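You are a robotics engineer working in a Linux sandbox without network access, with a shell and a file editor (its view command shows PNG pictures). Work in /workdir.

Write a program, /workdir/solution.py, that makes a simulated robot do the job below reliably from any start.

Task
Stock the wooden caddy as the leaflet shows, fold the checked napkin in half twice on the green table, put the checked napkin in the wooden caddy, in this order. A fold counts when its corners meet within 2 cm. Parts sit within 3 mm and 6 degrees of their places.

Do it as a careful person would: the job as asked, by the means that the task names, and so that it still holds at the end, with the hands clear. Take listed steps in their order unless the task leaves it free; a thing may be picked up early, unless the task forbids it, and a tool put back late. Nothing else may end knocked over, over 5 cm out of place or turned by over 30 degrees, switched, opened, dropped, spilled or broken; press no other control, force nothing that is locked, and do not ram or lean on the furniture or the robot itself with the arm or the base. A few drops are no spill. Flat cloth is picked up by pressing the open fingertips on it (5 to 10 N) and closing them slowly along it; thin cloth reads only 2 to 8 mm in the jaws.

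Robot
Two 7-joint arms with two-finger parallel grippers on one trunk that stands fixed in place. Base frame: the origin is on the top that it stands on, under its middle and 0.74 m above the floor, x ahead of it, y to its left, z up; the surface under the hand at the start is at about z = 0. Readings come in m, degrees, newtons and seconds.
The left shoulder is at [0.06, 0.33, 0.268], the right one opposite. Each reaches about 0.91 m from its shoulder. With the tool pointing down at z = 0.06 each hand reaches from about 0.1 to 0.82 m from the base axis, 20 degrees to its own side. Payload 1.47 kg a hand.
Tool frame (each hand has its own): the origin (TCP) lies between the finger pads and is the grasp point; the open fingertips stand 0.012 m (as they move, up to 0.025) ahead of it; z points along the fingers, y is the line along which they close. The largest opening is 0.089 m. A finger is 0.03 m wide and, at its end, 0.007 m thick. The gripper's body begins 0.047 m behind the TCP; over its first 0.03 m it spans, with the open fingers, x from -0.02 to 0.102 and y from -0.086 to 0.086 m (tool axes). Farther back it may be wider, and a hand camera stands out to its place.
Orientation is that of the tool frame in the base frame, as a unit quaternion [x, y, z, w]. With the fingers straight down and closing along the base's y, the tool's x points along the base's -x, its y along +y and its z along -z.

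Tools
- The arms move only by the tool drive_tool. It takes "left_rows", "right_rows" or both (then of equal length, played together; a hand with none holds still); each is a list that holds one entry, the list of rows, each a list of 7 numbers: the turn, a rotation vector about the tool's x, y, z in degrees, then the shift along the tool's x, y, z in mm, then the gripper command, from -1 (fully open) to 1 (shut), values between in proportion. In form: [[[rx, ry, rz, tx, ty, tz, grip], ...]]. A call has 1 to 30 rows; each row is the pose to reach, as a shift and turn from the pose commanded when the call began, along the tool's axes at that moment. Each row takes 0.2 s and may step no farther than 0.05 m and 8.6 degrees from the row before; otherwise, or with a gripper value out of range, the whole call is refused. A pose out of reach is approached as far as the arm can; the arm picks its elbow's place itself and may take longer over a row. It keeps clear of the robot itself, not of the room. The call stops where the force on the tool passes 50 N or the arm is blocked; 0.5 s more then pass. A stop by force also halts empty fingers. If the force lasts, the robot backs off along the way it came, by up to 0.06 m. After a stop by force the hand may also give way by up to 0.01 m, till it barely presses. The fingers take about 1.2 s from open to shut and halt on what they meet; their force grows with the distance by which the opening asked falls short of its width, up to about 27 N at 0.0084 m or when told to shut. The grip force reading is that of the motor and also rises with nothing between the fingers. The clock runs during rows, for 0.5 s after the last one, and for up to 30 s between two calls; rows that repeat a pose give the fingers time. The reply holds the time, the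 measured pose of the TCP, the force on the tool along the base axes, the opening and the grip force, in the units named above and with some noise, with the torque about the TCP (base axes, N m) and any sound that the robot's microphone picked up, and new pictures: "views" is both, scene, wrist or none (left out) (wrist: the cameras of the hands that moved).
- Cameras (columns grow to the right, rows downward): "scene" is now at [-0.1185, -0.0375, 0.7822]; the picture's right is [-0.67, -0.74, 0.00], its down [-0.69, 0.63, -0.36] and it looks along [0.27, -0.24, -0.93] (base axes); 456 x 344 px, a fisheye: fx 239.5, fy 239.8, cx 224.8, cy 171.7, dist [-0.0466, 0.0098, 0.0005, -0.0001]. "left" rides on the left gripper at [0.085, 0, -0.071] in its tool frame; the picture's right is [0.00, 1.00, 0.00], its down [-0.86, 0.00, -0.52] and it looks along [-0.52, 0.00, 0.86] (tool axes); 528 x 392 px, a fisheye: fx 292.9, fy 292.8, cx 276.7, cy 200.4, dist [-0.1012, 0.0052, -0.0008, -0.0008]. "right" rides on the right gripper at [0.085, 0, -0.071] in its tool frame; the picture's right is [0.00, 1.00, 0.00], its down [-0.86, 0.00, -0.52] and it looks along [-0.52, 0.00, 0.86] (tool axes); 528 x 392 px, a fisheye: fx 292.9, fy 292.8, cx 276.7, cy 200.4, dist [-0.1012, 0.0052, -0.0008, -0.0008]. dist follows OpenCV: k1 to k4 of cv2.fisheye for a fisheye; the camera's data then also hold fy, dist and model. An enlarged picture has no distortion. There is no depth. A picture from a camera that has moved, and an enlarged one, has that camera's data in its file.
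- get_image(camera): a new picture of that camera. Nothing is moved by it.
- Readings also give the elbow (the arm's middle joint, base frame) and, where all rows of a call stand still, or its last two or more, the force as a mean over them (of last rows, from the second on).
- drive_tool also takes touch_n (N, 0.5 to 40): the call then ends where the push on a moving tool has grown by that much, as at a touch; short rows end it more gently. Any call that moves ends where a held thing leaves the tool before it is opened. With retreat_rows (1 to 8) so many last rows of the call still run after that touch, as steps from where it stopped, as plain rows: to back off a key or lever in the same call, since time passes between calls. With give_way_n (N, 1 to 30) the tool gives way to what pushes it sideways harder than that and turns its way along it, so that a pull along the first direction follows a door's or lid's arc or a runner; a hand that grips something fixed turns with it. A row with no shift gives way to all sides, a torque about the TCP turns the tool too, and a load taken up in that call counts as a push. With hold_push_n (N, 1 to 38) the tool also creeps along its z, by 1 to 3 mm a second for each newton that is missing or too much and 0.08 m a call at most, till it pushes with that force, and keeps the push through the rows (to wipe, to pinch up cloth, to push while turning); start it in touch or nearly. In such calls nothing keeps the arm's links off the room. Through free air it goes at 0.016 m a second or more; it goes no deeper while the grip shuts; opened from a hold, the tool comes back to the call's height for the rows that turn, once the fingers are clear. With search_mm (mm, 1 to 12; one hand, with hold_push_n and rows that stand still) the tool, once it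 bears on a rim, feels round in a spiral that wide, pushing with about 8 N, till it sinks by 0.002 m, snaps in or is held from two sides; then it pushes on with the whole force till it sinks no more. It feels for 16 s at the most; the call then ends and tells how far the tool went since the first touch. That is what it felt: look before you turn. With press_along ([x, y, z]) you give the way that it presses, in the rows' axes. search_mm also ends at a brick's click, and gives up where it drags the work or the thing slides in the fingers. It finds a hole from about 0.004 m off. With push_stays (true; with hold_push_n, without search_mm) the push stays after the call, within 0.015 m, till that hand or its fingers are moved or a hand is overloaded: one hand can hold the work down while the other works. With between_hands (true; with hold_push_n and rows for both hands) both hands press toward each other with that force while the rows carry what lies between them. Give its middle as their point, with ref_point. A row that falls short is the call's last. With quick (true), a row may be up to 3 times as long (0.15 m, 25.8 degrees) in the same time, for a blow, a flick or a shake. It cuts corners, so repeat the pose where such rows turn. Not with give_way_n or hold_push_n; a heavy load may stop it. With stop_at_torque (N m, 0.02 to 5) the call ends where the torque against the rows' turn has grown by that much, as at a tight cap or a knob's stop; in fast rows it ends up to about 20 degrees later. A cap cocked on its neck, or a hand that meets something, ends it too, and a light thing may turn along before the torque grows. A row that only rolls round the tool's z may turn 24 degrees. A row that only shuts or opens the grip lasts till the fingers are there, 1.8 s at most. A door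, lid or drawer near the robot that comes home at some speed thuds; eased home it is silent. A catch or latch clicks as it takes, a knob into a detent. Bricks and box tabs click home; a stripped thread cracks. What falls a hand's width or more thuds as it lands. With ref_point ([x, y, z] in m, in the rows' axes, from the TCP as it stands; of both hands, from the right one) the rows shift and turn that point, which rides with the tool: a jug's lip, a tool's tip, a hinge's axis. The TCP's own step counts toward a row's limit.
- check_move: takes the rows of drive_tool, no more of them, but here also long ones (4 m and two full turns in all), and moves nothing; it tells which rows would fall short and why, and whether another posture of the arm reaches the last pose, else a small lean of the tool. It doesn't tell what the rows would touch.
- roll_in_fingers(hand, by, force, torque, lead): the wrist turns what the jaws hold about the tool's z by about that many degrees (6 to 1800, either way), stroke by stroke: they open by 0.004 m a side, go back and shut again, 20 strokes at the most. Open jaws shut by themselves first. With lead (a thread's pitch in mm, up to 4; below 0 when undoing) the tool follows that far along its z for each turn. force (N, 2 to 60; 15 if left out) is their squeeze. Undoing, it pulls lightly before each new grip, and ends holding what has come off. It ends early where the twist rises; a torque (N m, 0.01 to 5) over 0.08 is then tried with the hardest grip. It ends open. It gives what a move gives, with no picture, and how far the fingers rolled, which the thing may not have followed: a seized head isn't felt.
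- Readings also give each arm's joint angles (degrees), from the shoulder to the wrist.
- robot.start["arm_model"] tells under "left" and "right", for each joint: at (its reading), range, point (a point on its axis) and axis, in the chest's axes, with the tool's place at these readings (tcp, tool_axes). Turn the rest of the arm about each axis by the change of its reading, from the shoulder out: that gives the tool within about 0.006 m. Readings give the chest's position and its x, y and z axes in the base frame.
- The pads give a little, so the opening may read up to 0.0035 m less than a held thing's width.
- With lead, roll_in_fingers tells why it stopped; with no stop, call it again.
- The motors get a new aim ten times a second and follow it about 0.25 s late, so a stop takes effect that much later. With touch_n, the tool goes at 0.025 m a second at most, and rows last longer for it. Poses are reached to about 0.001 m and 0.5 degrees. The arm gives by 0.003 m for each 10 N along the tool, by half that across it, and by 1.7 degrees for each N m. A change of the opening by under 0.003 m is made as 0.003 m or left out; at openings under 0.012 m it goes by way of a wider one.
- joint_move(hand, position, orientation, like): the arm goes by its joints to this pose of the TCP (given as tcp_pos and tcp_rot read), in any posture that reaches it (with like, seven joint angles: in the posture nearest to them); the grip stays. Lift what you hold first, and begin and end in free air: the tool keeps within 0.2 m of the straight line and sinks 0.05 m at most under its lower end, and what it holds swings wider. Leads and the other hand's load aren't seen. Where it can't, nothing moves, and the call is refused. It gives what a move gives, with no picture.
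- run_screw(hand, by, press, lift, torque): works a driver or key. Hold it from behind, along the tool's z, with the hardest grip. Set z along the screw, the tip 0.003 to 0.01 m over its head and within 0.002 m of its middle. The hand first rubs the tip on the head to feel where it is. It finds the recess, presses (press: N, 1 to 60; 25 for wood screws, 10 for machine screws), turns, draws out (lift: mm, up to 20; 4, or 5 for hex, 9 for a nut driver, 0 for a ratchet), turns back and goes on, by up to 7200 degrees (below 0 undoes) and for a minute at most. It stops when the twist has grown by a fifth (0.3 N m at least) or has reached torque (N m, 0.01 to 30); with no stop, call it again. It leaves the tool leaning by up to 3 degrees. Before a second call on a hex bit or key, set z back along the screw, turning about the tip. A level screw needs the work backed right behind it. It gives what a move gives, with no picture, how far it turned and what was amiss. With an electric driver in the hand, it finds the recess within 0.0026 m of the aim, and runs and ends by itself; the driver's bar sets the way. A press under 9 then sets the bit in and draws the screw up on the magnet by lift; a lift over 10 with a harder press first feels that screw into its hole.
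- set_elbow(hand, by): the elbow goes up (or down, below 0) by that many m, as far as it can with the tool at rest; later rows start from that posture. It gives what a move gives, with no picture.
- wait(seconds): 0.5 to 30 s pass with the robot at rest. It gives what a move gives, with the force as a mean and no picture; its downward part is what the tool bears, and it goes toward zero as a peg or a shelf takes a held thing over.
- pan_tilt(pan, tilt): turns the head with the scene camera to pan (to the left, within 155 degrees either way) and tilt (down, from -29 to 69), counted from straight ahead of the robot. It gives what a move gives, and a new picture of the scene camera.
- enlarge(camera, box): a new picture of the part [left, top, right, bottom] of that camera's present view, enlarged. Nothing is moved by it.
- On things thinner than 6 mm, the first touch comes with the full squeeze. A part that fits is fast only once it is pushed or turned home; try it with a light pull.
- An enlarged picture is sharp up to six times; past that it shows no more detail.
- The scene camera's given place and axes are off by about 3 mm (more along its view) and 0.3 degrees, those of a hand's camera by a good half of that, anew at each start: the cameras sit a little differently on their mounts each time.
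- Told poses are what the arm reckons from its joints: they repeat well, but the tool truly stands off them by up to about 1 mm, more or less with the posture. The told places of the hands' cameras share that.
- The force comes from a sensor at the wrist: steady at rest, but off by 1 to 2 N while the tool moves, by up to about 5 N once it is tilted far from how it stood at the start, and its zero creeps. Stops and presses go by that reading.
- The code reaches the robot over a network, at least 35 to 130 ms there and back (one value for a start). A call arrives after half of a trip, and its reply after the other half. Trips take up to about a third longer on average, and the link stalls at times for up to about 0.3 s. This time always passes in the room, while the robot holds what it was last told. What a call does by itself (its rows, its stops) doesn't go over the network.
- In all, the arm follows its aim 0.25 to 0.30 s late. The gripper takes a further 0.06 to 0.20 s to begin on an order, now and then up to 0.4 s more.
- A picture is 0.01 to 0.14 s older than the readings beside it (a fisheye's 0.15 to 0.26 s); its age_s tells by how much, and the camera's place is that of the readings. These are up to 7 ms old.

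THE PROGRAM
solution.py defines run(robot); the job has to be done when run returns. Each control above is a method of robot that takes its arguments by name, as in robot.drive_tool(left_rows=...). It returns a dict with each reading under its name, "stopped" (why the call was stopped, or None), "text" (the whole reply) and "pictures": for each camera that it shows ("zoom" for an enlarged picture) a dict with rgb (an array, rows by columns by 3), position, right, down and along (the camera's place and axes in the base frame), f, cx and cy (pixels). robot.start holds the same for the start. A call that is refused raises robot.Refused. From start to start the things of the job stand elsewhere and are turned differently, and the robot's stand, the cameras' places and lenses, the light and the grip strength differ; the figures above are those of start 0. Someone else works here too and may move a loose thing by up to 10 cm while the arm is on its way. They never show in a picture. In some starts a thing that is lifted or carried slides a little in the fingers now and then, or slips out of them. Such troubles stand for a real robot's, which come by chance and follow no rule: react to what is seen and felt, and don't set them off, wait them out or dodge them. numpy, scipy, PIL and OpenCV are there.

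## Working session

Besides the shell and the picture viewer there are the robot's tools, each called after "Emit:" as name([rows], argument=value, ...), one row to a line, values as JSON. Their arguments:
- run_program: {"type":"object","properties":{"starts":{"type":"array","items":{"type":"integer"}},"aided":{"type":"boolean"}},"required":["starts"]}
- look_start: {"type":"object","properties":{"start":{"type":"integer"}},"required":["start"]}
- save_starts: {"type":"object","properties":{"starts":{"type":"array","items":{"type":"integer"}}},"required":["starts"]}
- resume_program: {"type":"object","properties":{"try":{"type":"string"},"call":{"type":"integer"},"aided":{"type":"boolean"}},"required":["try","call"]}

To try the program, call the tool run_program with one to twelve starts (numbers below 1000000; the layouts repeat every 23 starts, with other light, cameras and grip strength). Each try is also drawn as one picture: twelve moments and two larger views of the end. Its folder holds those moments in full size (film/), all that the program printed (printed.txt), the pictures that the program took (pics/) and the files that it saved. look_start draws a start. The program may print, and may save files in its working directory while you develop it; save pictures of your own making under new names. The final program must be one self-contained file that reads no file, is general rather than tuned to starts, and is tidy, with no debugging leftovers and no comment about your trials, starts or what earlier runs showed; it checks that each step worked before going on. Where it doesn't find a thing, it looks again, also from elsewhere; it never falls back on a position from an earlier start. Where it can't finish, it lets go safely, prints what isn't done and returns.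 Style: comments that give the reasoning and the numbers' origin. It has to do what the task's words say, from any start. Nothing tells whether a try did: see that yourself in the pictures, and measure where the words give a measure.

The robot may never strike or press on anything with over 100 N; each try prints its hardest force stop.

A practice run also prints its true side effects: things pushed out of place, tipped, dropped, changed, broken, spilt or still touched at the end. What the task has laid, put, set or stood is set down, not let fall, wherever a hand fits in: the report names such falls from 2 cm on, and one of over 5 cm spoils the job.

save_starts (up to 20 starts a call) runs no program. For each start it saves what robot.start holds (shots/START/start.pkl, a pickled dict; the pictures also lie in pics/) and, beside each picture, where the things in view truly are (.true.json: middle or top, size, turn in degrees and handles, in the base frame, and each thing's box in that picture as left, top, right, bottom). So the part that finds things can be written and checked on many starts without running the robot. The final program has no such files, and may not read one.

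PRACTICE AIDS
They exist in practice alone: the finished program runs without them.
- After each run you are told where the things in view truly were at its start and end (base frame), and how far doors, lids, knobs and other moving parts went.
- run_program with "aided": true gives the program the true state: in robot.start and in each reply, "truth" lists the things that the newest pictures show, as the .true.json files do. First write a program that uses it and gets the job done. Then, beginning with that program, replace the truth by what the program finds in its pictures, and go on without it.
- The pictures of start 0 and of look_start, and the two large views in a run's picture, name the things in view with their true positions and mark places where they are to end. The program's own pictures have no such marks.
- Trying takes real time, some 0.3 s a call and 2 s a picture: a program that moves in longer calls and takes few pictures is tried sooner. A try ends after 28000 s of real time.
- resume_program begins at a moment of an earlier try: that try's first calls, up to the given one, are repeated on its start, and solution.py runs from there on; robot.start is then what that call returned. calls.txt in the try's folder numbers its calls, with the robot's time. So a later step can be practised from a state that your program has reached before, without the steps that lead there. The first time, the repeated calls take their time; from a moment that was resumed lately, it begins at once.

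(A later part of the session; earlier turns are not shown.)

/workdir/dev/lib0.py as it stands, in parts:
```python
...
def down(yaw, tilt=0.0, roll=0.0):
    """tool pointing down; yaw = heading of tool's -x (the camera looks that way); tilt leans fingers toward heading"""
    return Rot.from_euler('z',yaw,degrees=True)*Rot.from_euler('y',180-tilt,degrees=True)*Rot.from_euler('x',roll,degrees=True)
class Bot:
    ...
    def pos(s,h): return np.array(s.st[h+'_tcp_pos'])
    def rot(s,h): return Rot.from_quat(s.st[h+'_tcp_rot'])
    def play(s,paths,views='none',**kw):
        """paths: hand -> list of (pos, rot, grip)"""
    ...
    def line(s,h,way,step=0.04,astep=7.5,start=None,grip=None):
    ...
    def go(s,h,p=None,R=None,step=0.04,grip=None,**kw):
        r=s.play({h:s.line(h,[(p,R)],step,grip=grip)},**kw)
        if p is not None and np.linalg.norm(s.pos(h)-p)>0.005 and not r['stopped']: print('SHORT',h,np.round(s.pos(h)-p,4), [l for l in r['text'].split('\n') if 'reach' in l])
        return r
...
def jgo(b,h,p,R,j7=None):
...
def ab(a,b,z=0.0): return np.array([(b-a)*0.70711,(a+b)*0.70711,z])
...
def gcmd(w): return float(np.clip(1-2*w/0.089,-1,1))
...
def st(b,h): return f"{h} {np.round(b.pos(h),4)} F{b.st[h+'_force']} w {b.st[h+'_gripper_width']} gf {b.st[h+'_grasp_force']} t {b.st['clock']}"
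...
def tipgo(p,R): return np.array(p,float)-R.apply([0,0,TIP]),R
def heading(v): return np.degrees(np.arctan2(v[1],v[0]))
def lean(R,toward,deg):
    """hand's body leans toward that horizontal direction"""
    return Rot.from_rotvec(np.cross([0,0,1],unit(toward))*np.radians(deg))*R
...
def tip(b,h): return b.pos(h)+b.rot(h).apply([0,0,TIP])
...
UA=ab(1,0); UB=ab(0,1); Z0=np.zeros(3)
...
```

View /workdir/tmp/a.png

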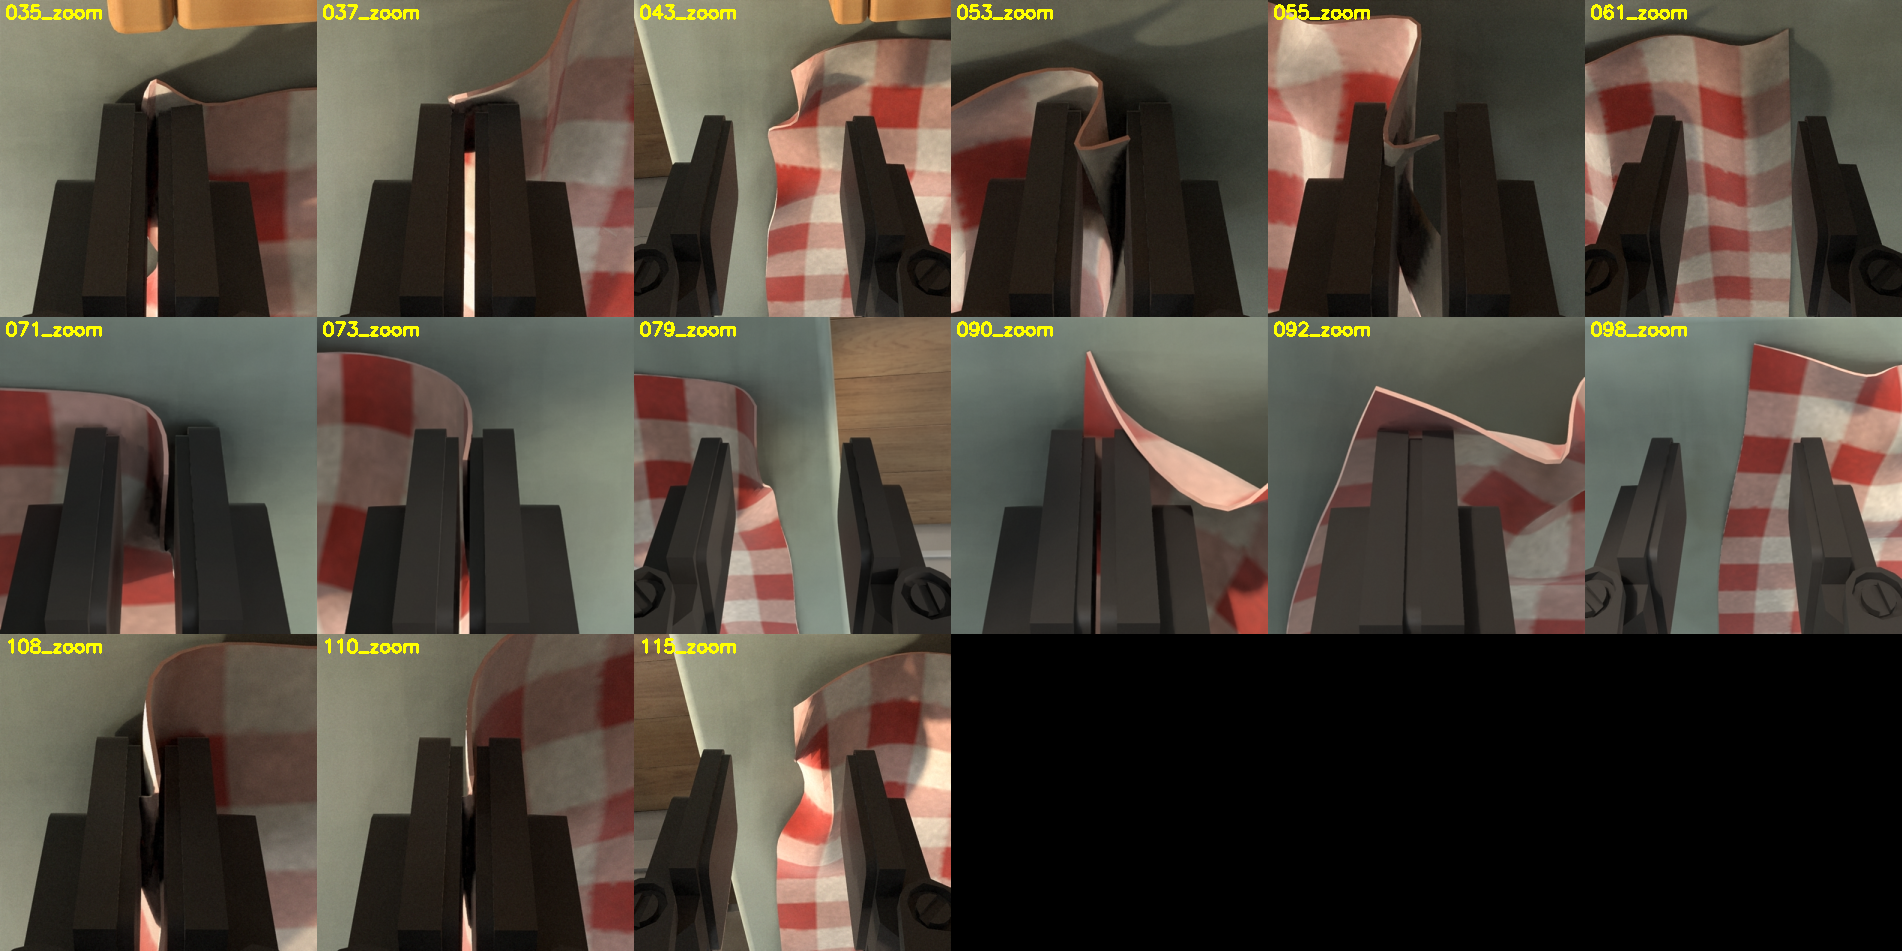

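```bash
cd /workdir; cat >> dev/lib0.py <<'E'
def notes(r): return [l for l in r['text'].split('\n') if not l.startswith(('left_','right_','chest','head','clock','left joints allow','right joints allow'))]
def chk(b,ways):
    a={}
    for h,w in ways.items():
        p0,R0=b.pos(h),b.rot(h)
        a[h+'_rows']=[[[*map(float,(R0.inv()*R).as_rotvec(degrees=True)),*map(float,1000*R0.inv().apply(q-p0)),float(b.grip[h])] for q,R in w]]
    return b.r.check_move(**a)
E
cat > dev/e1.py <<'E'
import re
def run(robot):
    b=Bot(robot)
    b.go('right',[0.45,-0.45,0.40],grip=gcmd(0.04))
    jgo(b,'right',[0.42,-0.32,0.25],down(160))
    first=True
    def short(r):
        t=' '.join(notes(r)); m=re.findall(r'row \d+: ([^;]*); short by ([\d.]+) m',t)
        return (m[0][0][-22:]+' '+m[0][1]) if m else ('ok' if 'short' not in t else t[:150])
    for h,yaw in (('left',135),('left',315),('right',225)):
        jgo(b,h,ab(-0.14,0.18,0.15),down(yaw)); b.go(h,b.pos(h),grip=gcmd(0.04))
        for a,bb in ((-0.045,0.05),(-0.055,0.06),(-0.07,0.05),(-0.045,0.075)):
            r=chk(b,{h:[tipgo(ab(a,bb,0.05),down(yaw)),tipgo(ab(a,bb,0),down(yaw))]})
            if first: print(r['text'][:400]); first=False
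            print(h,yaw,a,bb,short(r))
        jgo(b,h,[0.36,0.3,0.22] if h=='left' else [0.42,-0.32,0.25],down(160))
    for name,u,mids in (('alongA',UA,[ab(-0.28,0.06),ab(-0.28,0.35),ab(-0.52,0.28)]),('alongB',UB,[ab(-0.05,0.28),ab(-0.34,0.28)])):
        for yl,yr in ((180,0),(180,180),(0,0)):
            for ll,lr in ((0,0),(20,0),(35,0),(20,20)):
                Rl=lean(down(heading(u)+yl),u,ll); Rr=lean(down(heading(u)+yr),-u,lr); out=[]
                try:
                    if ll==0:
                        jgo(b,'left',ab(-0.2,0.2,0.15)+u*0.16,Rl); jgo(b,'right',ab(-0.2,0.2,0.15)-u*0.16,Rr)
                except robot.Refused as e: print('refused',e); break
                for m in mids:
                    r=chk(b,{'left':[tipgo(m+u*0.12+[0,0,0.1],Rl),tipgo(m+u*0.063,Rl)],'right':[tipgo(m-u*0.12+[0,0,0.1],Rr),tipgo(m-u*0.063,Rr)]})
                    out.append(short(r))
                print(name,'yaws',yl,yr,'leans',ll,lr,out)
E
cat dev/lib0.py dev/e1.py > solution.py
```

```text
(no output)
```

Emit:
run_program(starts=[0], aided=true)

```text
start 0: the program ran to its end; ended at 72 s after 95 calls; force stops 0; side effects: none; picture: runs/012_start0/film.png
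truly, at the start (base frame, m): white shaker middle [0.717, -0.297, 0.048], turned 135.0 degrees; black shaker middle [0.674, -0.419, 0.048], turned 135.0 degrees; red sauce bottle middle [0.552, -0.462, 0.055], turned 135.0 degrees; green sauce bottle middle [0.729, -0.364, 0.055], turned 135.0 degrees; orange sauce bottle middle [0.607, -0.407, 0.055], turned 135.0 degrees; ranch bottle middle [0.662, -0.352, 0.055], turned 135.0 degrees; lime juice bottle middle [0.619, -0.474, 0.055], turned 135.0 degrees; checked napkin middle [0.194, 0.027, 0.014], its own corners [[0.247, 0.031, 0.001], [0.231, -0.056, 0.004], [0.12, -0.092, 0.001], [0.168, 0.155, 0.001]], 35% lying open; green table top [0.214, -0.26, 0.0], turned 135.0 degrees; wooden caddy top [0.508, -0.227, 0.006], turned 135.0 degrees; table caddy leaflet middle [0.249, -0.608, 0.133], turned 127.0 degrees; wooden caddy middle [0.486, -0.249, 0.015], turned 135.0 degrees; bottle board middle [0.654, -0.4, 0.004], turned 135.0 degrees
truly, at the end (base frame, m): white shaker middle [0.717, -0.297, 0.048], turned 135.0 degrees; black shaker middle [0.674, -0.419, 0.048], turned 135.0 degrees; red sauce bottle middle [0.552, -0.462, 0.055], turned 135.0 degrees; green sauce bottle middle [0.729, -0.364, 0.055], turned 135.0 degrees; orange sauce bottle middle [0.607, -0.407, 0.055], turned 135.0 degrees; ranch bottle middle [0.662, -0.352, 0.055], turned 135.0 degrees; lime juice bottle middle [0.619, -0.474, 0.055], turned 135.0 degrees; checked napkin middle [0.194, 0.027, 0.014], its own corners [[0.247, 0.031, 0.001], [0.231, -0.056, 0.004], [0.12, -0.092, 0.001], [0.168, 0.155, 0.001]], 35% lying open; green table top [0.214, -0.26, 0.0], turned 135.0 degrees; wooden caddy top [0.508, -0.227, 0.006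], turned 135.0 degrees; wooden caddy middle [0.486, -0.249, 0.015], turned 135.0 degrees
left hand would fall short: row 2 (row 2: the arm would meet the robot's body; short by 0.049 m and 0.0 degrees; no clear posture reaches the last pose from here)
left 135 -0.045 0.05  meet the robot's body 0.049
left 135 -0.055 0.06  meet the robot's body 0.048
left 135 -0.07 0.05 ok
left 135 -0.045 0.075  meet the robot's body 0.008
left 315 -0.045 0.05  meet the robot's body 0.05
left 315 -0.055 0.06  meet the robot's body 0.049
left 315 -0.07 0.05 ok
left 315 -0.045 0.075  meet the robot's body 0.008
right 225 -0.045 0.05  meet the robot's body 0.05
right 225 -0.055 0.06  meet the robot's body 0.049
right 225 -0.07 0.05  meet the robot's body 0.01
right 225 -0.045 0.075 ok
alongA yaws 180 0 leans 0 0 ['ok', 'ok', 'ok']
alongA yaws 180 0 leans 20 0 ['ok', 'ok', 'ok']
alongA yaws 180 0 leans 35 0 ['ok', 'ok', 'ok']
alongA yaws 180 0 leans 20 20 ['ok', 'ok', 'ok']
alongA yaws 180 180 leans 0 0 ['ok', 'ok', 'ok']
alongA yaws 180 180 leans 20 0 ['ok', 'ok', 'ok']
alongA yaws 180 180 leans 35 0 ['ok', 'ok', 'ok']
alongA yaws 180 180 leans 20 20 ['ok', 'ok', 'ok']
alongA yaws 0 0 leans 0 0 ['ok', 'ok', 'ok']
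alongA yaws 0 0 leans 20 0 ['ok', 'ok', 'ok']
alongA yaws 0 0 leans 35 0 ['ok', 'ok', 'ok']
alongA yaws 0 0 leans 20 20 ['ok', 'ok', 'ok']
alongB yaws 180 0 leans 0 0 ['ok', 'ok']
alongB yaws 180 0 leans 20 0 ['ok', 'ok']
alongB yaws 180 0 leans 35 0 ['ok', 'ok']
alongB yaws 180 0 leans 20 20 ['ok', 'ok']
alongB yaws 180 180 leans 0 0 ['ok', 'ok']
alongB yaws 180 180 leans 20 0 ['ok', 'ok']
alongB yaws 180 180 leans 35 0 ['ok', 'ok']
alongB yaws 180 180 leans 20 20 ['ok', 'ok']
alongB yaws 0 0 leans 0 0 ['ok', 'ok']
alongB yaws 0 0 leans 20 0 ['ok', 'ok']
alongB yaws 0 0 leans 35 0 ['ok', 'ok']
alongB yaws 0 0 leans 20 20 ['ok', 'ok']
```

```bash
cd /workdir; cat > dev/e1.py <<'E'
import re
def run(robot):
    b=Bot(robot)
    b.go('right',[0.45,-0.45,0.40],grip=gcmd(0.04))
    jgo(b,'right',[0.42,-0.32,0.25],down(160)); b.go('left',b.pos('left'),grip=gcmd(0.04))
    for name,u,m in (('alongA',UA,ab(-0.27,0.12,0.08)),('alongB',UB,ab(-0.1,0.27,0.08)),('alongB',UB,ab(-0.33,0.27,0.08))):
        for yl,yr in ((180,0),(180,180)):
            Rl=down(heading(u)+yl); Rr=down(heading(u)+yr)
            try:
                jgo(b,'left',ab(-0.2,0.22,0.15)+u*0.17,Rl); jgo(b,'right',ab(-0.2,0.22,0.15)-u*0.17,Rr)
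            except robot.Refused as e: print('refused',e); continue
            for ll,lr in ((0,0),(20,0),(0,20),(35,0)):
                L=lean(Rl,u,ll); Q=lean(Rr,-u,lr)
                P={'left':b.line('left',[tipgo(m+u*0.11,L)],0.02),'right':b.line('right',[tipgo(m-u*0.11,Q)],0.02)}; b.play(P)
                P={'left':b.line('left',[tipgo(m+u*0.045,L)],0.005),'right':b.line('right',[tipgo(m-u*0.045,Q)],0.005)}; r=b.play(P)
                print(name,np.round(m,2),'yaws',yl,yr,'leans',ll,lr,'gap',round(np.linalg.norm(tip(b,'left')-tip(b,'right')),3),re.findall(r'row \d+: ([^;]*);',r['text'])[:1],b.st['left_joint angles'][6],b.st['right_joint angles'][6])
            b.play({'left':b.line('left',[tipgo(m+u*0.15+[0,0,0.06],Rl)]),'right':b.line('right',[tipgo(m-u*0.15+[0,0,0.06],Rr)])})
E
cat dev/lib0.py dev/e1.py > solution.py
```

```text
(no output)
```

Emit:
run_program(starts=[0], aided=true)

```text
start 0: the program ran to its end; ended at 168 s after 69 calls; force stops 2, the hardest at 56 N; side effects: none; picture: runs/013_start0/film.png
truly, at the start (base frame, m): white shaker middle [0.717, -0.297, 0.048], turned 135.0 degrees; black shaker middle [0.674, -0.419, 0.048], turned 135.0 degrees; red sauce bottle middle [0.552, -0.462, 0.055], turned 135.0 degrees; green sauce bottle middle [0.729, -0.364, 0.055], turned 135.0 degrees; orange sauce bottle middle [0.607, -0.407, 0.055], turned 135.0 degrees; ranch bottle middle [0.662, -0.352, 0.055], turned 135.0 degrees; lime juice bottle middle [0.619, -0.474, 0.055], turned 135.0 degrees; checked napkin middle [0.194, 0.027, 0.014], its own corners [[0.247, 0.031, 0.001], [0.231, -0.056, 0.004], [0.12, -0.092, 0.001], [0.168, 0.155, 0.001]], 35% lying open; green table top [0.214, -0.26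, 0.0], turned 135.0 degrees; wooden caddy top [0.508, -0.227, 0.006], turned 135.0 degrees; table caddy leaflet middle [0.249, -0.608, 0.133], turned 127.0 degrees; wooden caddy middle [0.486, -0.249, 0.015], turned 135.0 degrees; bottle board middle [0.654, -0.4, 0.004], turned 135.0 degrees
truly, at the end (base frame, m): white shaker middle [0.717, -0.297, 0.048], turned 135.0 degrees; black shaker middle [0.674, -0.419, 0.048], turned 135.0 degrees; red sauce bottle middle [0.552, -0.462, 0.055], turned 135.0 degrees; green sauce bottle middle [0.729, -0.364, 0.055], turned 135.0 degrees; orange sauce bottle middle [0.607, -0.407, 0.055], turned 135.0 degrees; ranch bottle middle [0.662, -0.352, 0.055], turned 135.0 degrees; lime juice bottle middle [0.619, -0.474, 0.055], turned 135.0 degrees; checked napkin middle [0.194, 0.027, 0.014], its own corners [[0.247, 0.031, 0.001], [0.231, -0.056, 0.004], [0.12, -0.092, 0.001], [0.168, 0.155, 0.001]], 35% lying open; green table top [0.214, -0.26, 0.0], turned 135.0 degrees; wooden caddy top [0.508, -0.227, 0.006], turned 135.0 degrees; wooden caddy middle [0.486, -0.249, 0.015], turned 135.0 degrees; bottle board middle [0.654, -0.4, 0.004], turned 135.0 degrees
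alongA [ 0.28 -0.11  0.08] yaws 180 0 leans 0 0 gap 0.101 [] -157.9 77.3
alongA [ 0.28 -0.11  0.08] yaws 180 0 leans 20 0 gap 0.09 [] -135.3 80.9
alongA [ 0.28 -0.11  0.08] yaws 180 0 leans 0 20 gap 0.089 [] -159.1 53.8
alongA [ 0.28 -0.11  0.08] yaws 180 0 leans 35 0 gap 0.089 [] -72.0 80.4
stopped: stopped in row 13 (right hand): the force on the tool passed its limit at 54 N (the readings are from after the stop) (hand on the other arm); the commanded pose is now the measured one
alongA [ 0.28 -0.11  0.08] yaws 180 180 leans 0 0 gap 0.139 [] -154.6 -108.7
alongA [ 0.28 -0.11  0.08] yaws 180 180 leans 20 0 gap 0.093 [] -134.3 -96.9
alongA [ 0.28 -0.11  0.08] yaws 180 180 leans 0 20 gap 0.1 [] -156.9 -129.0
alongA [ 0.28 -0.11  0.08] yaws 180 180 leans 35 0 gap 0.09 [] -71.5 -96.6
alongB [0.26 0.12 0.08] yaws 180 0 leans 0 0 gap 0.1 [] 76.0 -155.1
alongB [0.26 0.12 0.08] yaws 180 0 leans 20 0 gap 0.09 [] 54.5 -156.8
alongB [0.26 0.12 0.08] yaws 180 0 leans 0 20 gap 0.091 [] 79.2 -131.6
alongB [0.26 0.12 0.08] yaws 180 0 leans 35 0 gap 0.09 [] 37.7 -156.3
stopped: stopped in row 14 (right hand): the force on the tool passed its limit at 56 N (the readings are from after the stop) (hand on the other arm); the commanded pose is now the measured one
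alongB [0.26 0.12 0.08] yaws 180 180 leans 0 0 gap 0.138 [] 68.4 28.8
alongB [0.26 0.12 0.08] yaws 180 180 leans 20 0 gap 0.095 [] 53.9 24.8
alongB [0.26 0.12 0.08] yaws 180 180 leans 0 20 gap 0.102 [] 75.0 56.3
alongB [0.26 0.12 0.08] yaws 180 180 leans 35 0 gap 0.089 [] 38.0 24.5
alongB [ 0.42 -0.04  0.08] yaws 180 0 leans 0 0 gap 0.103 [] 84.0 -172.4
alongB [ 0.42 -0.04  0.08] yaws 180 0 leans 20 0 gap 0.09 [] 65.5 -161.3
alongB [ 0.42 -0.04  0.08] yaws 180 0 leans 0 20 gap 0.09 [] 87.1 -149.2
alongB [ 0.42 -0.04  0.08] yaws 180 0 leans 35 0 gap 0.09 [] 54.4 -160.1
alongB [ 0.42 -0.04  0.08] yaws 180 180 leans 0 0 gap 0.142 [] 79.3 -8.1
alongB [ 0.42 -0.04  0.08] yaws 180 180 leans 20 0 gap 0.095 [] 64.9 -7.9
alongB [ 0.42 -0.04  0.08] yaws 180 180 leans 0 20 gap 0.106 [] 83.3 -13.5
alongB [ 0.42 -0.04  0.08] yaws 180 180 leans 35 0 gap 0.09 [] 54.3 -8.2
```

```bash
cd /workdir; ls; ls dev tmp runs; cat dev/lib0.py
```

```text
dev
pics
runs
shots
solution.py
start0
tmp
dev:
e1.py
lib0.py

runs:
003_start4
004_start0
005_start0
006_start0
007_start0
008_start0
008_start1
008_start2
008_start3
009_start0
009_start1
009_start2
009_start3
009_start4
009_start5
010_start0
010_start1
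010_start2
010_start3
011_start0
012_start0
013_start0

tmp:
a.png
b.png
k.py
mont.py
tab.py
u.py
v.sh
import time, pickle
import numpy as np, cv2
from scipy.spatial.transform import Rotation as Rot, Slerp

def unit(v):
    v=np.asarray(v,float); return v/np.linalg.norm(v)
def down(yaw, tilt=0.0, roll=0.0):
    """tool pointing down; yaw = heading of tool's -x (the camera looks that way); tilt leans fingers toward heading"""
    return Rot.from_euler('z',yaw,degrees=True)*Rot.from_euler('y',180-tilt,degrees=True)*Rot.from_euler('x',roll,degrees=True)
class Bot:
    def __init__(s,robot):
        s.r=robot; s.last=robot.start if 'left_tcp_pos' in robot.start else robot.wait(seconds=0.5); s.n=0
        s.grip={h:(-1.0 if s.last[h+'_gripper_width']>0.08 else 1-2*s.last[h+'_gripper_width']/0.089 if s.last[h+'_grasp_force']<3 else 1.0) for h in('left','right')}
        s.st=dict(s.last)
    def upd(s,r):
        s.last=r; s.st.update(r); return r
    def pos(s,h): return np.array(s.st[h+'_tcp_pos'])
    def rot(s,h): return Rot.from_quat(s.st[h+'_tcp_rot'])
    def play(s,paths,views='none',**kw):
        """paths: hand -> list of (pos, rot, grip)"""
        n=max(len(p) for p in paths.values())
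        base={h:(s.pos(h),s.rot(h)) for h in paths}
        for i in range(0,n,30):
            a={}
            for h,p in paths.items():
                p=p+[p[-1]]*(n-len(p)); p0,R0=base[h]
                a[h+'_rows']=[[[*map(float,(R0.inv()*R).as_rotvec(degrees=True)),*map(float,1000*R0.inv().apply(q-p0)),float(g)] for q,R,g in p[i:i+30]]]
                q,R,g=p[i:i+30][-1]; base[h]=(np.array(q),R); s.grip[h]=g
            r=s.upd(s.r.drive_tool(views=views if i+30>=n else 'none',**a,**kw))
            if r['stopped']:
                print('stopped:',r['stopped']); break
        return r
    def line(s,h,way,step=0.04,astep=7.5,start=None,grip=None):
        p,R=start or (s.pos(h),s.rot(h)); out=[]; g=s.grip[h] if grip is None else grip
        for q,Q in way:
            q=p if q is None else np.array(q,float); Q=R if Q is None else Q
            d=(R.inv()*Q).as_rotvec()
            n=int(max(1,np.ceil(np.linalg.norm(q-p)/step),np.ceil(np.degrees(np.linalg.norm(d))/astep)))
            out+=[(p+(q-p)*k/n,R*Rot.from_rotvec(d*k/n),g) for k in range(1,n+1)]
            p,R=q,Q
        return out
    def go(s,h,p=None,R=None,step=0.04,grip=None,**kw):
        r=s.play({h:s.line(h,[(p,R)],step,grip=grip)},**kw)
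        if p is not None and np.linalg.norm(s.pos(h)-p)>0.005 and not r['stopped']: print('SHORT',h,np.round(s.pos(h)-p,4), [l for l in r['text'].split('\n') if 'reach' in l])
        return r
    def pic(s,c):
        return s.r.get_image(camera=c)['pictures'][c]
    def show(s,h):
        print(h,np.round(s.pos(h),4),'F',s.st[h+'_force'],'w',s.st[h+'_gripper_width'],'gf',s.st[h+'_grasp_force'],'J',s.st[h+'_joint angles'],'t',s.st['clock'])

class Kin:
    def __init__(s,start,h):
        m=start['arm_model'][h]; c=np.array(start['chest position'])
        s.at=np.array(m['at']); s.rng=np.array(m['range']); s.pt=np.array(m['point'])+c
        s.ax=np.array([unit(a) for a in m['axis']]); s.tcp=np.array(m['tcp'])+c
        s.R=Rot.from_matrix(np.array(m['tool_axes']).T).as_matrix()
    def fk(s,q):
        R=np.eye(3); t=np.zeros(3); P=[];A=[]
        for p,a,d in zip(s.pt,s.ax,np.radians(np.asarray(q)-s.at)):
            P.append(R@p+t);A.append(R@a)
            M=cv2.Rodrigues(a*d)[0]; t=t+R@(p-M@p); R=R@M
        return R@s.tcp+t,R@s.R,np.array(P),np.array(A)
    def ik(s,p,Rr,q0,pref=None):
        q=np.array(q0,float); Rm=Rr.as_matrix()
        for i in range(200):
            t,R,P,A=s.fk(q)
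            e=np.r_[p-t,0.3*Rot.from_matrix(Rm@R.T).as_rotvec()]
            J=np.vstack([np.cross(A,t-P).T,0.3*A.T])
            Ji=J.T@np.linalg.inv(J@J.T+1e-5*np.eye(6))
            d=Ji@e
            z=np.zeros(7); z[2]=-0.3*np.radians(q[2]-(pref or 0))
            d=d+(np.eye(7)-Ji@J)@z
            d*=min(1,0.2/max(abs(d).max(),1e-9))
            q=np.clip(q+np.degrees(d),s.rng[:,0],s.rng[:,1])
            if abs(d).max()<1e-4: break
        return q,np.linalg.norm(e)

def jgo(b,h,p,R,j7=None):
    if not hasattr(b,'K'): b.K={a:Kin(ARM,a) for a in('left','right')}
    K=b.K[h]; s=1 if h=='right' else -1
    az=np.degrees(np.arctan2(p[1]+s*0.33,p[0]-0.06))
    best=None
    for w in ([-120,0,120] if j7 is None else [j7]):
        q,e=K.ik(np.array(p),R,[s*az,10,0,110,0,60,w])
        c=e*1e4+abs(q[6])*0.01+abs(q[2])
        if best is None or c<best[0]: best=(c,q)
    r=b.upd(b.r.joint_move(hand=h,position=list(map(float,p)),orientation=list(map(float,R.as_quat())),like=list(map(float,best[1]))))
    if r['stopped']: print('jstop',r['stopped'])
    return r
def project(c,P):
    d=np.asarray(P,float)-c['position']; x,y,z=d@c['right'],d@c['down'],d@c['along']
    if c.get('model')=='fisheye':
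        r=np.hypot(x,y)+1e-12; t=np.arctan2(r,z); k=c['dist']
        s=t*(1+k[0]*t**2+k[1]*t**4+k[2]*t**6+k[3]*t**8)/r
    else: s=1/z
    return np.stack([c['cx']+c['f']*x*s,c['cy']+c.get('fy',c['f'])*y*s],-1)
def zoom(b,c,P,pad=4):
    uv=project(c[1],P); lo=uv.min(0)-pad; hi=uv.max(0)+pad
    H,W=c[1]['rgb'].shape[:2]
    box=[int(max(0,lo[0])),int(max(0,lo[1])),int(min(W,hi[0])),int(min(H,hi[1]))]
    return b.r.enlarge(camera=c[0],box=box)['pictures']['zoom']
def ab(a,b,z=0.0): return np.array([(b-a)*0.70711,(a+b)*0.70711,z])
ARM={'arm_model': {'left': {'at': [30.16, 10.52, 11.82, 92.89, -2.17, 76.85, -137.72], 'range': [[-175.0, 175.0], [-116.0, 118.0], [-175.0, 175.0], [-3.0, 181.0], [-175.0, 175.0], [-95.0, 178.0], [-175.0, 175.0]], 'point': [[0.06, 0.33, 0.0], [0.06, 0.33, 0.0], [0.1062, 0.3031, 0.2881], [0.1445, 0.2685, 0.2787], [0.4063, 0.0344, 0.2761], [0.4063, 0.0344, 0.2761], [0.4625, -0.0167, 0.179]], 'axis': [[0.0, 0.0, -1.0], [0.5023, 0.8647, 0.0], [-0.1578, 0.0917, -0.9832], [0.6659, 0.7451, -0.0374], [-0.7203, 0.6551, 0.2279], [0.6728, 0.7399, -0.0005], [0.0007, 0.0001, 1.0]], 'slides': [False, False, False, False, False, False, False], 'tcp': [0.4624, -0.0168, 0.0292], 'tool_axes': [[-1.0, 0.0, 0.0007], [0.0, 1.0, -0.0001], [-0.0007, -0.0001, -1.0]]}, 'right': {'at': [-69.02, -22.89, 38.52, 126.43, 14.67, 72.22, 142.62], 'range': [[-175.0, 175.0], [-116.0, 118.0], [-175.0, 175.0], [-3.0, 181.0], [-175.0, 175.0], [-95.0, 178.0], [-175.0, 175.0]], 'point': [[0.06, -0.33, 0.0], [0.06, -0.33, 0.0], [0.0192, -0.2236, 0.27], [0.0633, -0.2472, 0.2859], [0.3529, -0.4432, 0.2539], [0.3529, -0.4432, 0.2539], [0.4136, -0.4895, 0.1571]], 'axis': [[0.0, 0.0, 1.0], [0.9337, 0.3581, 0.0], [-0.1393, 0.3632, 0.9213], [0.5251, 0.8158, -0.2422], [0.7582, -0.5777, -0.3022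], [0.6059, 0.7956, -0.0009], [0.0021, -0.0026, -1.0]], 'slides': [False, False, False, False, False, False, False], 'tcp': [0.4139, -0.4899, 0.0073], 'tool_axes': [[-1.0, -0.0015, -0.0021], [-0.0015, 1.0, -0.0026], [0.0021, -0.0026, -1.0]]}}, 'chest position': [-0.0001, 0.0002, 0.2681]}
def gcmd(w): return float(np.clip(1-2*w/0.089,-1,1))
def truth(b,name='checked napkin',r=None):
    r=r or b.r.get_image(camera='scene')
    for t in r.get('truth',{}).get('things',[]) if isinstance(r.get('truth'),dict) else r.get('truth',[]):
        if t['name']==name: return t
def snap(b,tag='',pts=None):
    r=b.r.get_image(camera='scene'); t=truth(b,r=r)
    if t: print('TRUE',tag,t['own_corners'],'open',t['lies_open'],'top',t['top_z'])
    z=zoom(b,('scene',r['pictures']['scene']),pts or [[x,y,0] for x in (0.0,0.5) for y in(-0.25,0.25)])
    return t,z
def st(b,h): return f"{h} {np.round(b.pos(h),4)} F{b.st[h+'_force']} w {b.st[h+'_gripper_width']} gf {b.st[h+'_grasp_force']} t {b.st['clock']}"
def pinch(b,h,p,R,w=0.05,push=7,nclose=8,lift=0.03,z0=0.03,v=False):
    p=np.array([p[0],p[1],0.0])
    b.play({h:b.line(h,[(p+[0,0,0.08],R),(p+[0,0,z0+0.01],R),(p+[0,0,z0],R)],grip=gcmd(w))})
    q=(b.pos(h),b.rot(h))
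    r=b.play({h:[(*q,gcmd(w))]*8},hold_push_n=push)
    if v: print('  pressed',st(b,h))
    q=(b.pos(h),b.rot(h))
    r=b.play({h:[(*q,g) for g in np.linspace(gcmd(w),1,nclose)]+[(*q,1)]*2},hold_push_n=push)
    if v: print('  closed',st(b,h))
    if lift: b.go(h,b.pos(h)+[0,0,lift])
    print('pinch',st(b,h))
    return b.st[h+'_gripper_width']>0.0008
def both(b,wl,wr,step=0.03,grip=None,**kw):
    """paired waypoints"""
    P={'left':[], 'right':[]}; cur={h:(b.pos(h),b.rot(h)) for h in P}
    for l,r in zip(wl,wr):
        tg={'left':l,'right':r}
        tg={h:(cur[h][0] if t[0] is None else np.array(t[0],float),cur[h][1] if t[1] is None else t[1]) for h,t in tg.items()}
        n=int(max(1,*[max(np.ceil(np.linalg.norm(tg[h][0]-cur[h][0])/step),np.ceil(np.degrees((cur[h][1].inv()*tg[h][1]).magnitude())/7)) for h in P]))
        for h in P:
            d=(cur[h][1].inv()*tg[h][1]).as_rotvec()
            P[h]+=[(cur[h][0]+(tg[h][0]-cur[h][0])*k/n,cur[h][1]*Rot.from_rotvec(d*k/n),b.grip[h] if grip is None else grip) for k in range(1,n+1)]
        cur=tg
    r=b.play(P,**kw)
    for h in P:
        if np.linalg.norm(b.pos(h)-cur[h][0])>0.005: print('SHORT',h,np.round(b.pos(h)-cur[h][0],3),[l for l in r['text'].split('\n') if 'reach' in l])
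    return r
IDX={(0.4624, -0.0169, 0.2972): 0, (0.4617, -0.0314, 0.3497): 1, (0.4623, -0.0084, 0.2998): 2, (0.462, -0.0273, 0.3345): 3, (0.3884, -0.0516, 0.3072): 4, (0.4631, -0.0003, 0.3517): 5, (0.4594, -0.0556, 0.2593): 6, (0.3856, -0.0672, 0.3259): 7, (0.3888, -0.0491, 0.2877): 8, (0.4618, -0.0276, 0.2679): 9, (0.4616, -0.0295, 0.2942): 10, (0.3165, -0.0455, 0.3668): 11, (0.4617, -0.0334, 0.2991): 12, (0.3872, -0.0578, 0.2994): 13, (0.5322, 0.0039, 0.2807): 14, (0.4626, -0.0045, 0.359): 15, (0.3864, -0.0627, 0.2865): 16, (0.4632, -0.0071, 0.3423): 17, (0.3183, -0.0313, 0.3667): 18, (0.4569, -0.0726, 0.2665): 19, (0.4632, 0.0065, 0.3008): 20, (0.4629, 0.002, 0.3414): 21, (0.4628, -0.0074, 0.2937): 22}
def idx(robot):
    p=np.array(robot.start['left_tcp_pos']); return min((np.linalg.norm(p-k),v) for k,v in IDX.items())[1]
def dirv(a): return np.array([np.cos(np.radians(a)),np.sin(np.radians(a)),0])
def stretch(b,lim=1.5,maxd=0.1):
    for k in range(int(maxd/0.008)):
        u=unit(b.pos('left')-b.pos('right'))
        f=(np.array(b.st['right_force'])-b.st['left_force'])@u/2
        if f>lim/2: break
        both(b,[(b.pos('left')+u*0.004,None)],[(b.pos('right')-u*0.004,None)])
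    D=np.linalg.norm(b.pos('left')-b.pos('right')); print('stretched',round(D,4),round(f,1)); return D-0.002*f
TIP=0.025
def tipgo(p,R): return np.array(p,float)-R.apply([0,0,TIP]),R
def heading(v): return np.degrees(np.arctan2(v[1],v[0]))
def lean(R,toward,deg):
    """hand's body leans toward that horizontal direction"""
    return Rot.from_rotvec(np.cross([0,0,1],unit(toward))*np.radians(deg))*R
def pinch2(b,h,edge,out,R,eo=0.005,w=0.04,push=7,bias=0.0,lift=0.0,z0=0.031,pin=1.0):
    """edge: point on the hem; out: outward direction; inner finger stays"""
    edge=np.array([edge[0],edge[1],0.0]); p=edge-out*(eo+w/2); R=lean(R,out,bias)
    b.play({h:b.line(h,[tipgo(p+[0,0,0.055],R),tipgo(p+[0,0,z0-0.015],R),tipgo(p+[0,0,z0-0.025],R)],grip=gcmd(w))})
    q=(b.pos(h),b.rot(h))
    r=b.play({h:[(*q,gcmd(w))]*6},hold_push_n=push)
    q,Q=(b.pos(h),b.rot(h))
    ws=list(np.linspace(w,0.013,int((w-0.013)/0.0036)+1))[1:]
    rows=[(q-out*pin*(w-x)/2,Q,gcmd(x)) for x in ws]+[(q-out*pin*(w-0.008)/2,Q,1)]+[(q-out*pin*(w-0.003)/2,Q,1)]*3
    r=b.play({h:rows},hold_push_n=push)
    if lift: b.go(h,b.pos(h)+[0,0,lift])
    print('pinch',st(b,h),r['stopped'])
    return b.st[h+'_gripper_width']>0.0008
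def spread0(b):
    robot=b.r
    jgo(b,'left',[0.30,0.2,0.25],down(180))
    b.go('right',[0.45,-0.45,0.40])
    jgo(b,'right',[0.35,-0.2,0.3],down(180))
    robot.pan_tilt(pan=0,tilt=69)
    ok=pinch2(b,'left',[0.168,0.155],dirv(94),down(184),eo=0.0,w=0.05,lift=0.02)
    ok&=pinch2(b,'right',[0.12,-0.092],dirv(260),down(170),eo=0.0,w=0.05,lift=0.02)
    if not ok: return False
    both(b,[([0.22,0.12,0.15],down(180)),([0.25,0.125,0.40],None)],[([0.2,-0.09,0.15],down(180)),([0.25,-0.125,0.40],None)])
    D=stretch(b)-0.002
    def pr(bb,z,yaw=225): return (ab(-0.19+D/2,bb,z),down(yaw)),(ab(-0.19-D/2,bb,z),down(yaw))
    W=[pr(0.35,0.40),pr(0.35,0.33),pr(0.28,0.24),pr(0.14,0.08),pr(0.085,0.035)]
    both(b,[w[0] for w in W],[w[1] for w in W])
    both(b,[(None,None)]*3,[(None,None)]*3,grip=gcmd(0.05))
    park(b)
    return True
def park(b):
    both(b,[(b.pos('left')+[0,0,0.08],None),([0.35,0.3,0.25],down(160))],[(b.pos('right')+[0,0,0.08],None),([0.42,-0.32,0.25],down(160))])
def pinch3(b,h,p,R,w=0.05,push=7,lift=0.006,z0=0.008,hover=0.05):
    p=np.array([p[0],p[1],0.0])
    b.play({h:b.line(h,[tipgo(p+[0,0,hover],R),tipgo(p+[0,0,z0+0.008],R),tipgo(p+[0,0,z0],R)],grip=gcmd(w))})
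    if np.linalg.norm(tip(b,h)-p-[0,0,z0])>0.005: print('PINCH SHORT',tip(b,h)-p,[l for l in b.last['text'].split('\n') if 'reach' in l])
    q=(b.pos(h),b.rot(h))
    r=b.play({h:[(*q,gcmd(w))]*6},hold_push_n=push)
    q=(b.pos(h),b.rot(h))
    ws=list(np.linspace(w,0.013,int((w-0.013)/0.005)+1))[1:]
    r=b.play({h:[(*q,gcmd(x)) for x in ws]+[(*q,1)]*2},hold_push_n=push)
    g=b.st[h+'_grasp_force']
    if lift: b.go(h,b.pos(h)+[0,0,lift])
    print('pinch',h,np.round(tip(b,h)-p,4),b.st[h+'_gripper_width'],g,b.st[h+'_grasp_force'],r['stopped'] or '')
    return b.st[h+'_gripper_width']>0.0008
def tip(b,h): return b.pos(h)+b.rot(h).apply([0,0,TIP])
def spread0(b):
    robot=b.r
    jgo(b,'left',[0.30,0.2,0.25],down(180))
    b.go('right',[0.45,-0.45,0.40])
    jgo(b,'right',[0.35,-0.2,0.3],down(180))
    robot.pan_tilt(pan=0,tilt=69)
    ok=pinch3(b,'left',np.array([0.168,0.155,0])+0.026*dirv(-86),down(184),w=0.056,lift=0.02)
    ok&=pinch3(b,'right',np.array([0.12,-0.092,0])+0.026*dirv(80),down(170),w=0.056,lift=0.02)
    if not ok: return False
    both(b,[([0.22,0.12,0.15],down(180)),([0.25,0.122,0.40],None)],[([0.2,-0.09,0.15],down(180)),([0.25,-0.122,0.40],None)])
    D=stretch(b)
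    def pr(bb,z,yaw=225): return (ab(-0.185+D/2,bb,z),down(yaw)),(ab(-0.185-D/2,bb,z),down(yaw))
    W=[pr(0.34,0.40),pr(0.34,0.33),pr(0.27,0.24),pr(0.13,0.08),pr(0.08,0.035)]
    both(b,[w[0] for w in W],[w[1] for w in W])
    both(b,[(None,None)]*3,[(None,None)]*3,grip=gcmd(0.05))
    park(b)
    return True
def park(b):
    both(b,[(b.pos('left')+[0,0,0.08],None),([0.36,0.3,0.22],down(160))],[(b.pos('right')+[0,0,0.08],None),([0.42,-0.32,0.22],down(160))])
def pair(b,way,D,Rs,step=0.03,**kw):
    """way: list of (mid tip point, line direction right->left, lean vector deg)"""
    W={h:[tipgo(np.array(m)+s*D/2*u,lean(Rs(h,u),l,np.linalg.norm(l)) if np.linalg.norm(l) else Rs(h,u)) for m,u,l in way] for h,s in(('left',1),('right',-1))}
    return both(b,W['left'],W['right'],step=step,**kw)
def miss(t):
    C=np.array(t['own_corners']); print('  gaps mm',{f'{i}{j}':int(1000*np.linalg.norm(C[i]-C[j])) for i in range(4) for j in range(i) if np.linalg.norm(C[i]-C[j])<0.12})
UA=ab(1,0); UB=ab(0,1); Z0=np.zeros(3)

def jaws(b,h,r=60):
    return b.r.enlarge(camera=h,box=[277-r,245-r,277+r,245+r])['pictures']['zoom']
def pinch4(b,h,edge,out,R,e=0.025,gap=0.008,push=7,bias=2.0,lift=0.0,pin=1.0,dw=0.0036):
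    """inner finger's face e inside the hem, outer finger's face gap outside"""
    w=e+gap; edge=np.array([edge[0],edge[1],0.0]); p=edge+out*(gap-w/2); R=lean(R,out,bias)
    b.play({h:b.line(h,[tipgo(p+[0,0,0.05],R),tipgo(p+[0,0,0.016],R),tipgo(p+[0,0,0.006],R)],grip=gcmd(w))})
    q=(b.pos(h),b.rot(h))
    r=b.play({h:[(*q,gcmd(w))]*8},hold_push_n=push)
    s0=f"{np.round(tip(b,h)-p,4)} F{b.st[h+'_force']} T{b.st[h+'_wrist_torque']}"
    q,Q=(b.pos(h),b.rot(h))
    ws=list(np.linspace(w,0.013,int((w-0.013)/dw)+1))[1:]
    rows=[(q-out*pin*(w-x)/2,Q,gcmd(x)) for x in ws]+[(q-out*pin*(w-0.008)/2,Q,1)]+[(q-out*pin*(w-0.003)/2,Q,1)]*3
    r=b.play({h:rows},hold_push_n=push)
    if lift: b.go(h,b.pos(h)+[0,0,lift])
    print('pinch',h,s0,'w',b.st[h+'_gripper_width'],b.st[h+'_grasp_force'],r['stopped'] or '')
    return b.st[h+'_gripper_width']>0.0008
def notes(r): return [l for l in r['text'].split('\n') if not l.startswith(('left_','right_','chest','head','clock','left joints allow','right joints allow'))]
def chk(b,ways):
    a={}
    for h,w in ways.items():
        p0,R0=b.pos(h),b.rot(h)
        a[h+'_rows']=[[[*map(float,(R0.inv()*R).as_rotvec(degrees=True)),*map(float,1000*R0.inv().apply(q-p0)),float(b.grip[h])] for q,R in w]]
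    return b.r.check_move(**a)
```

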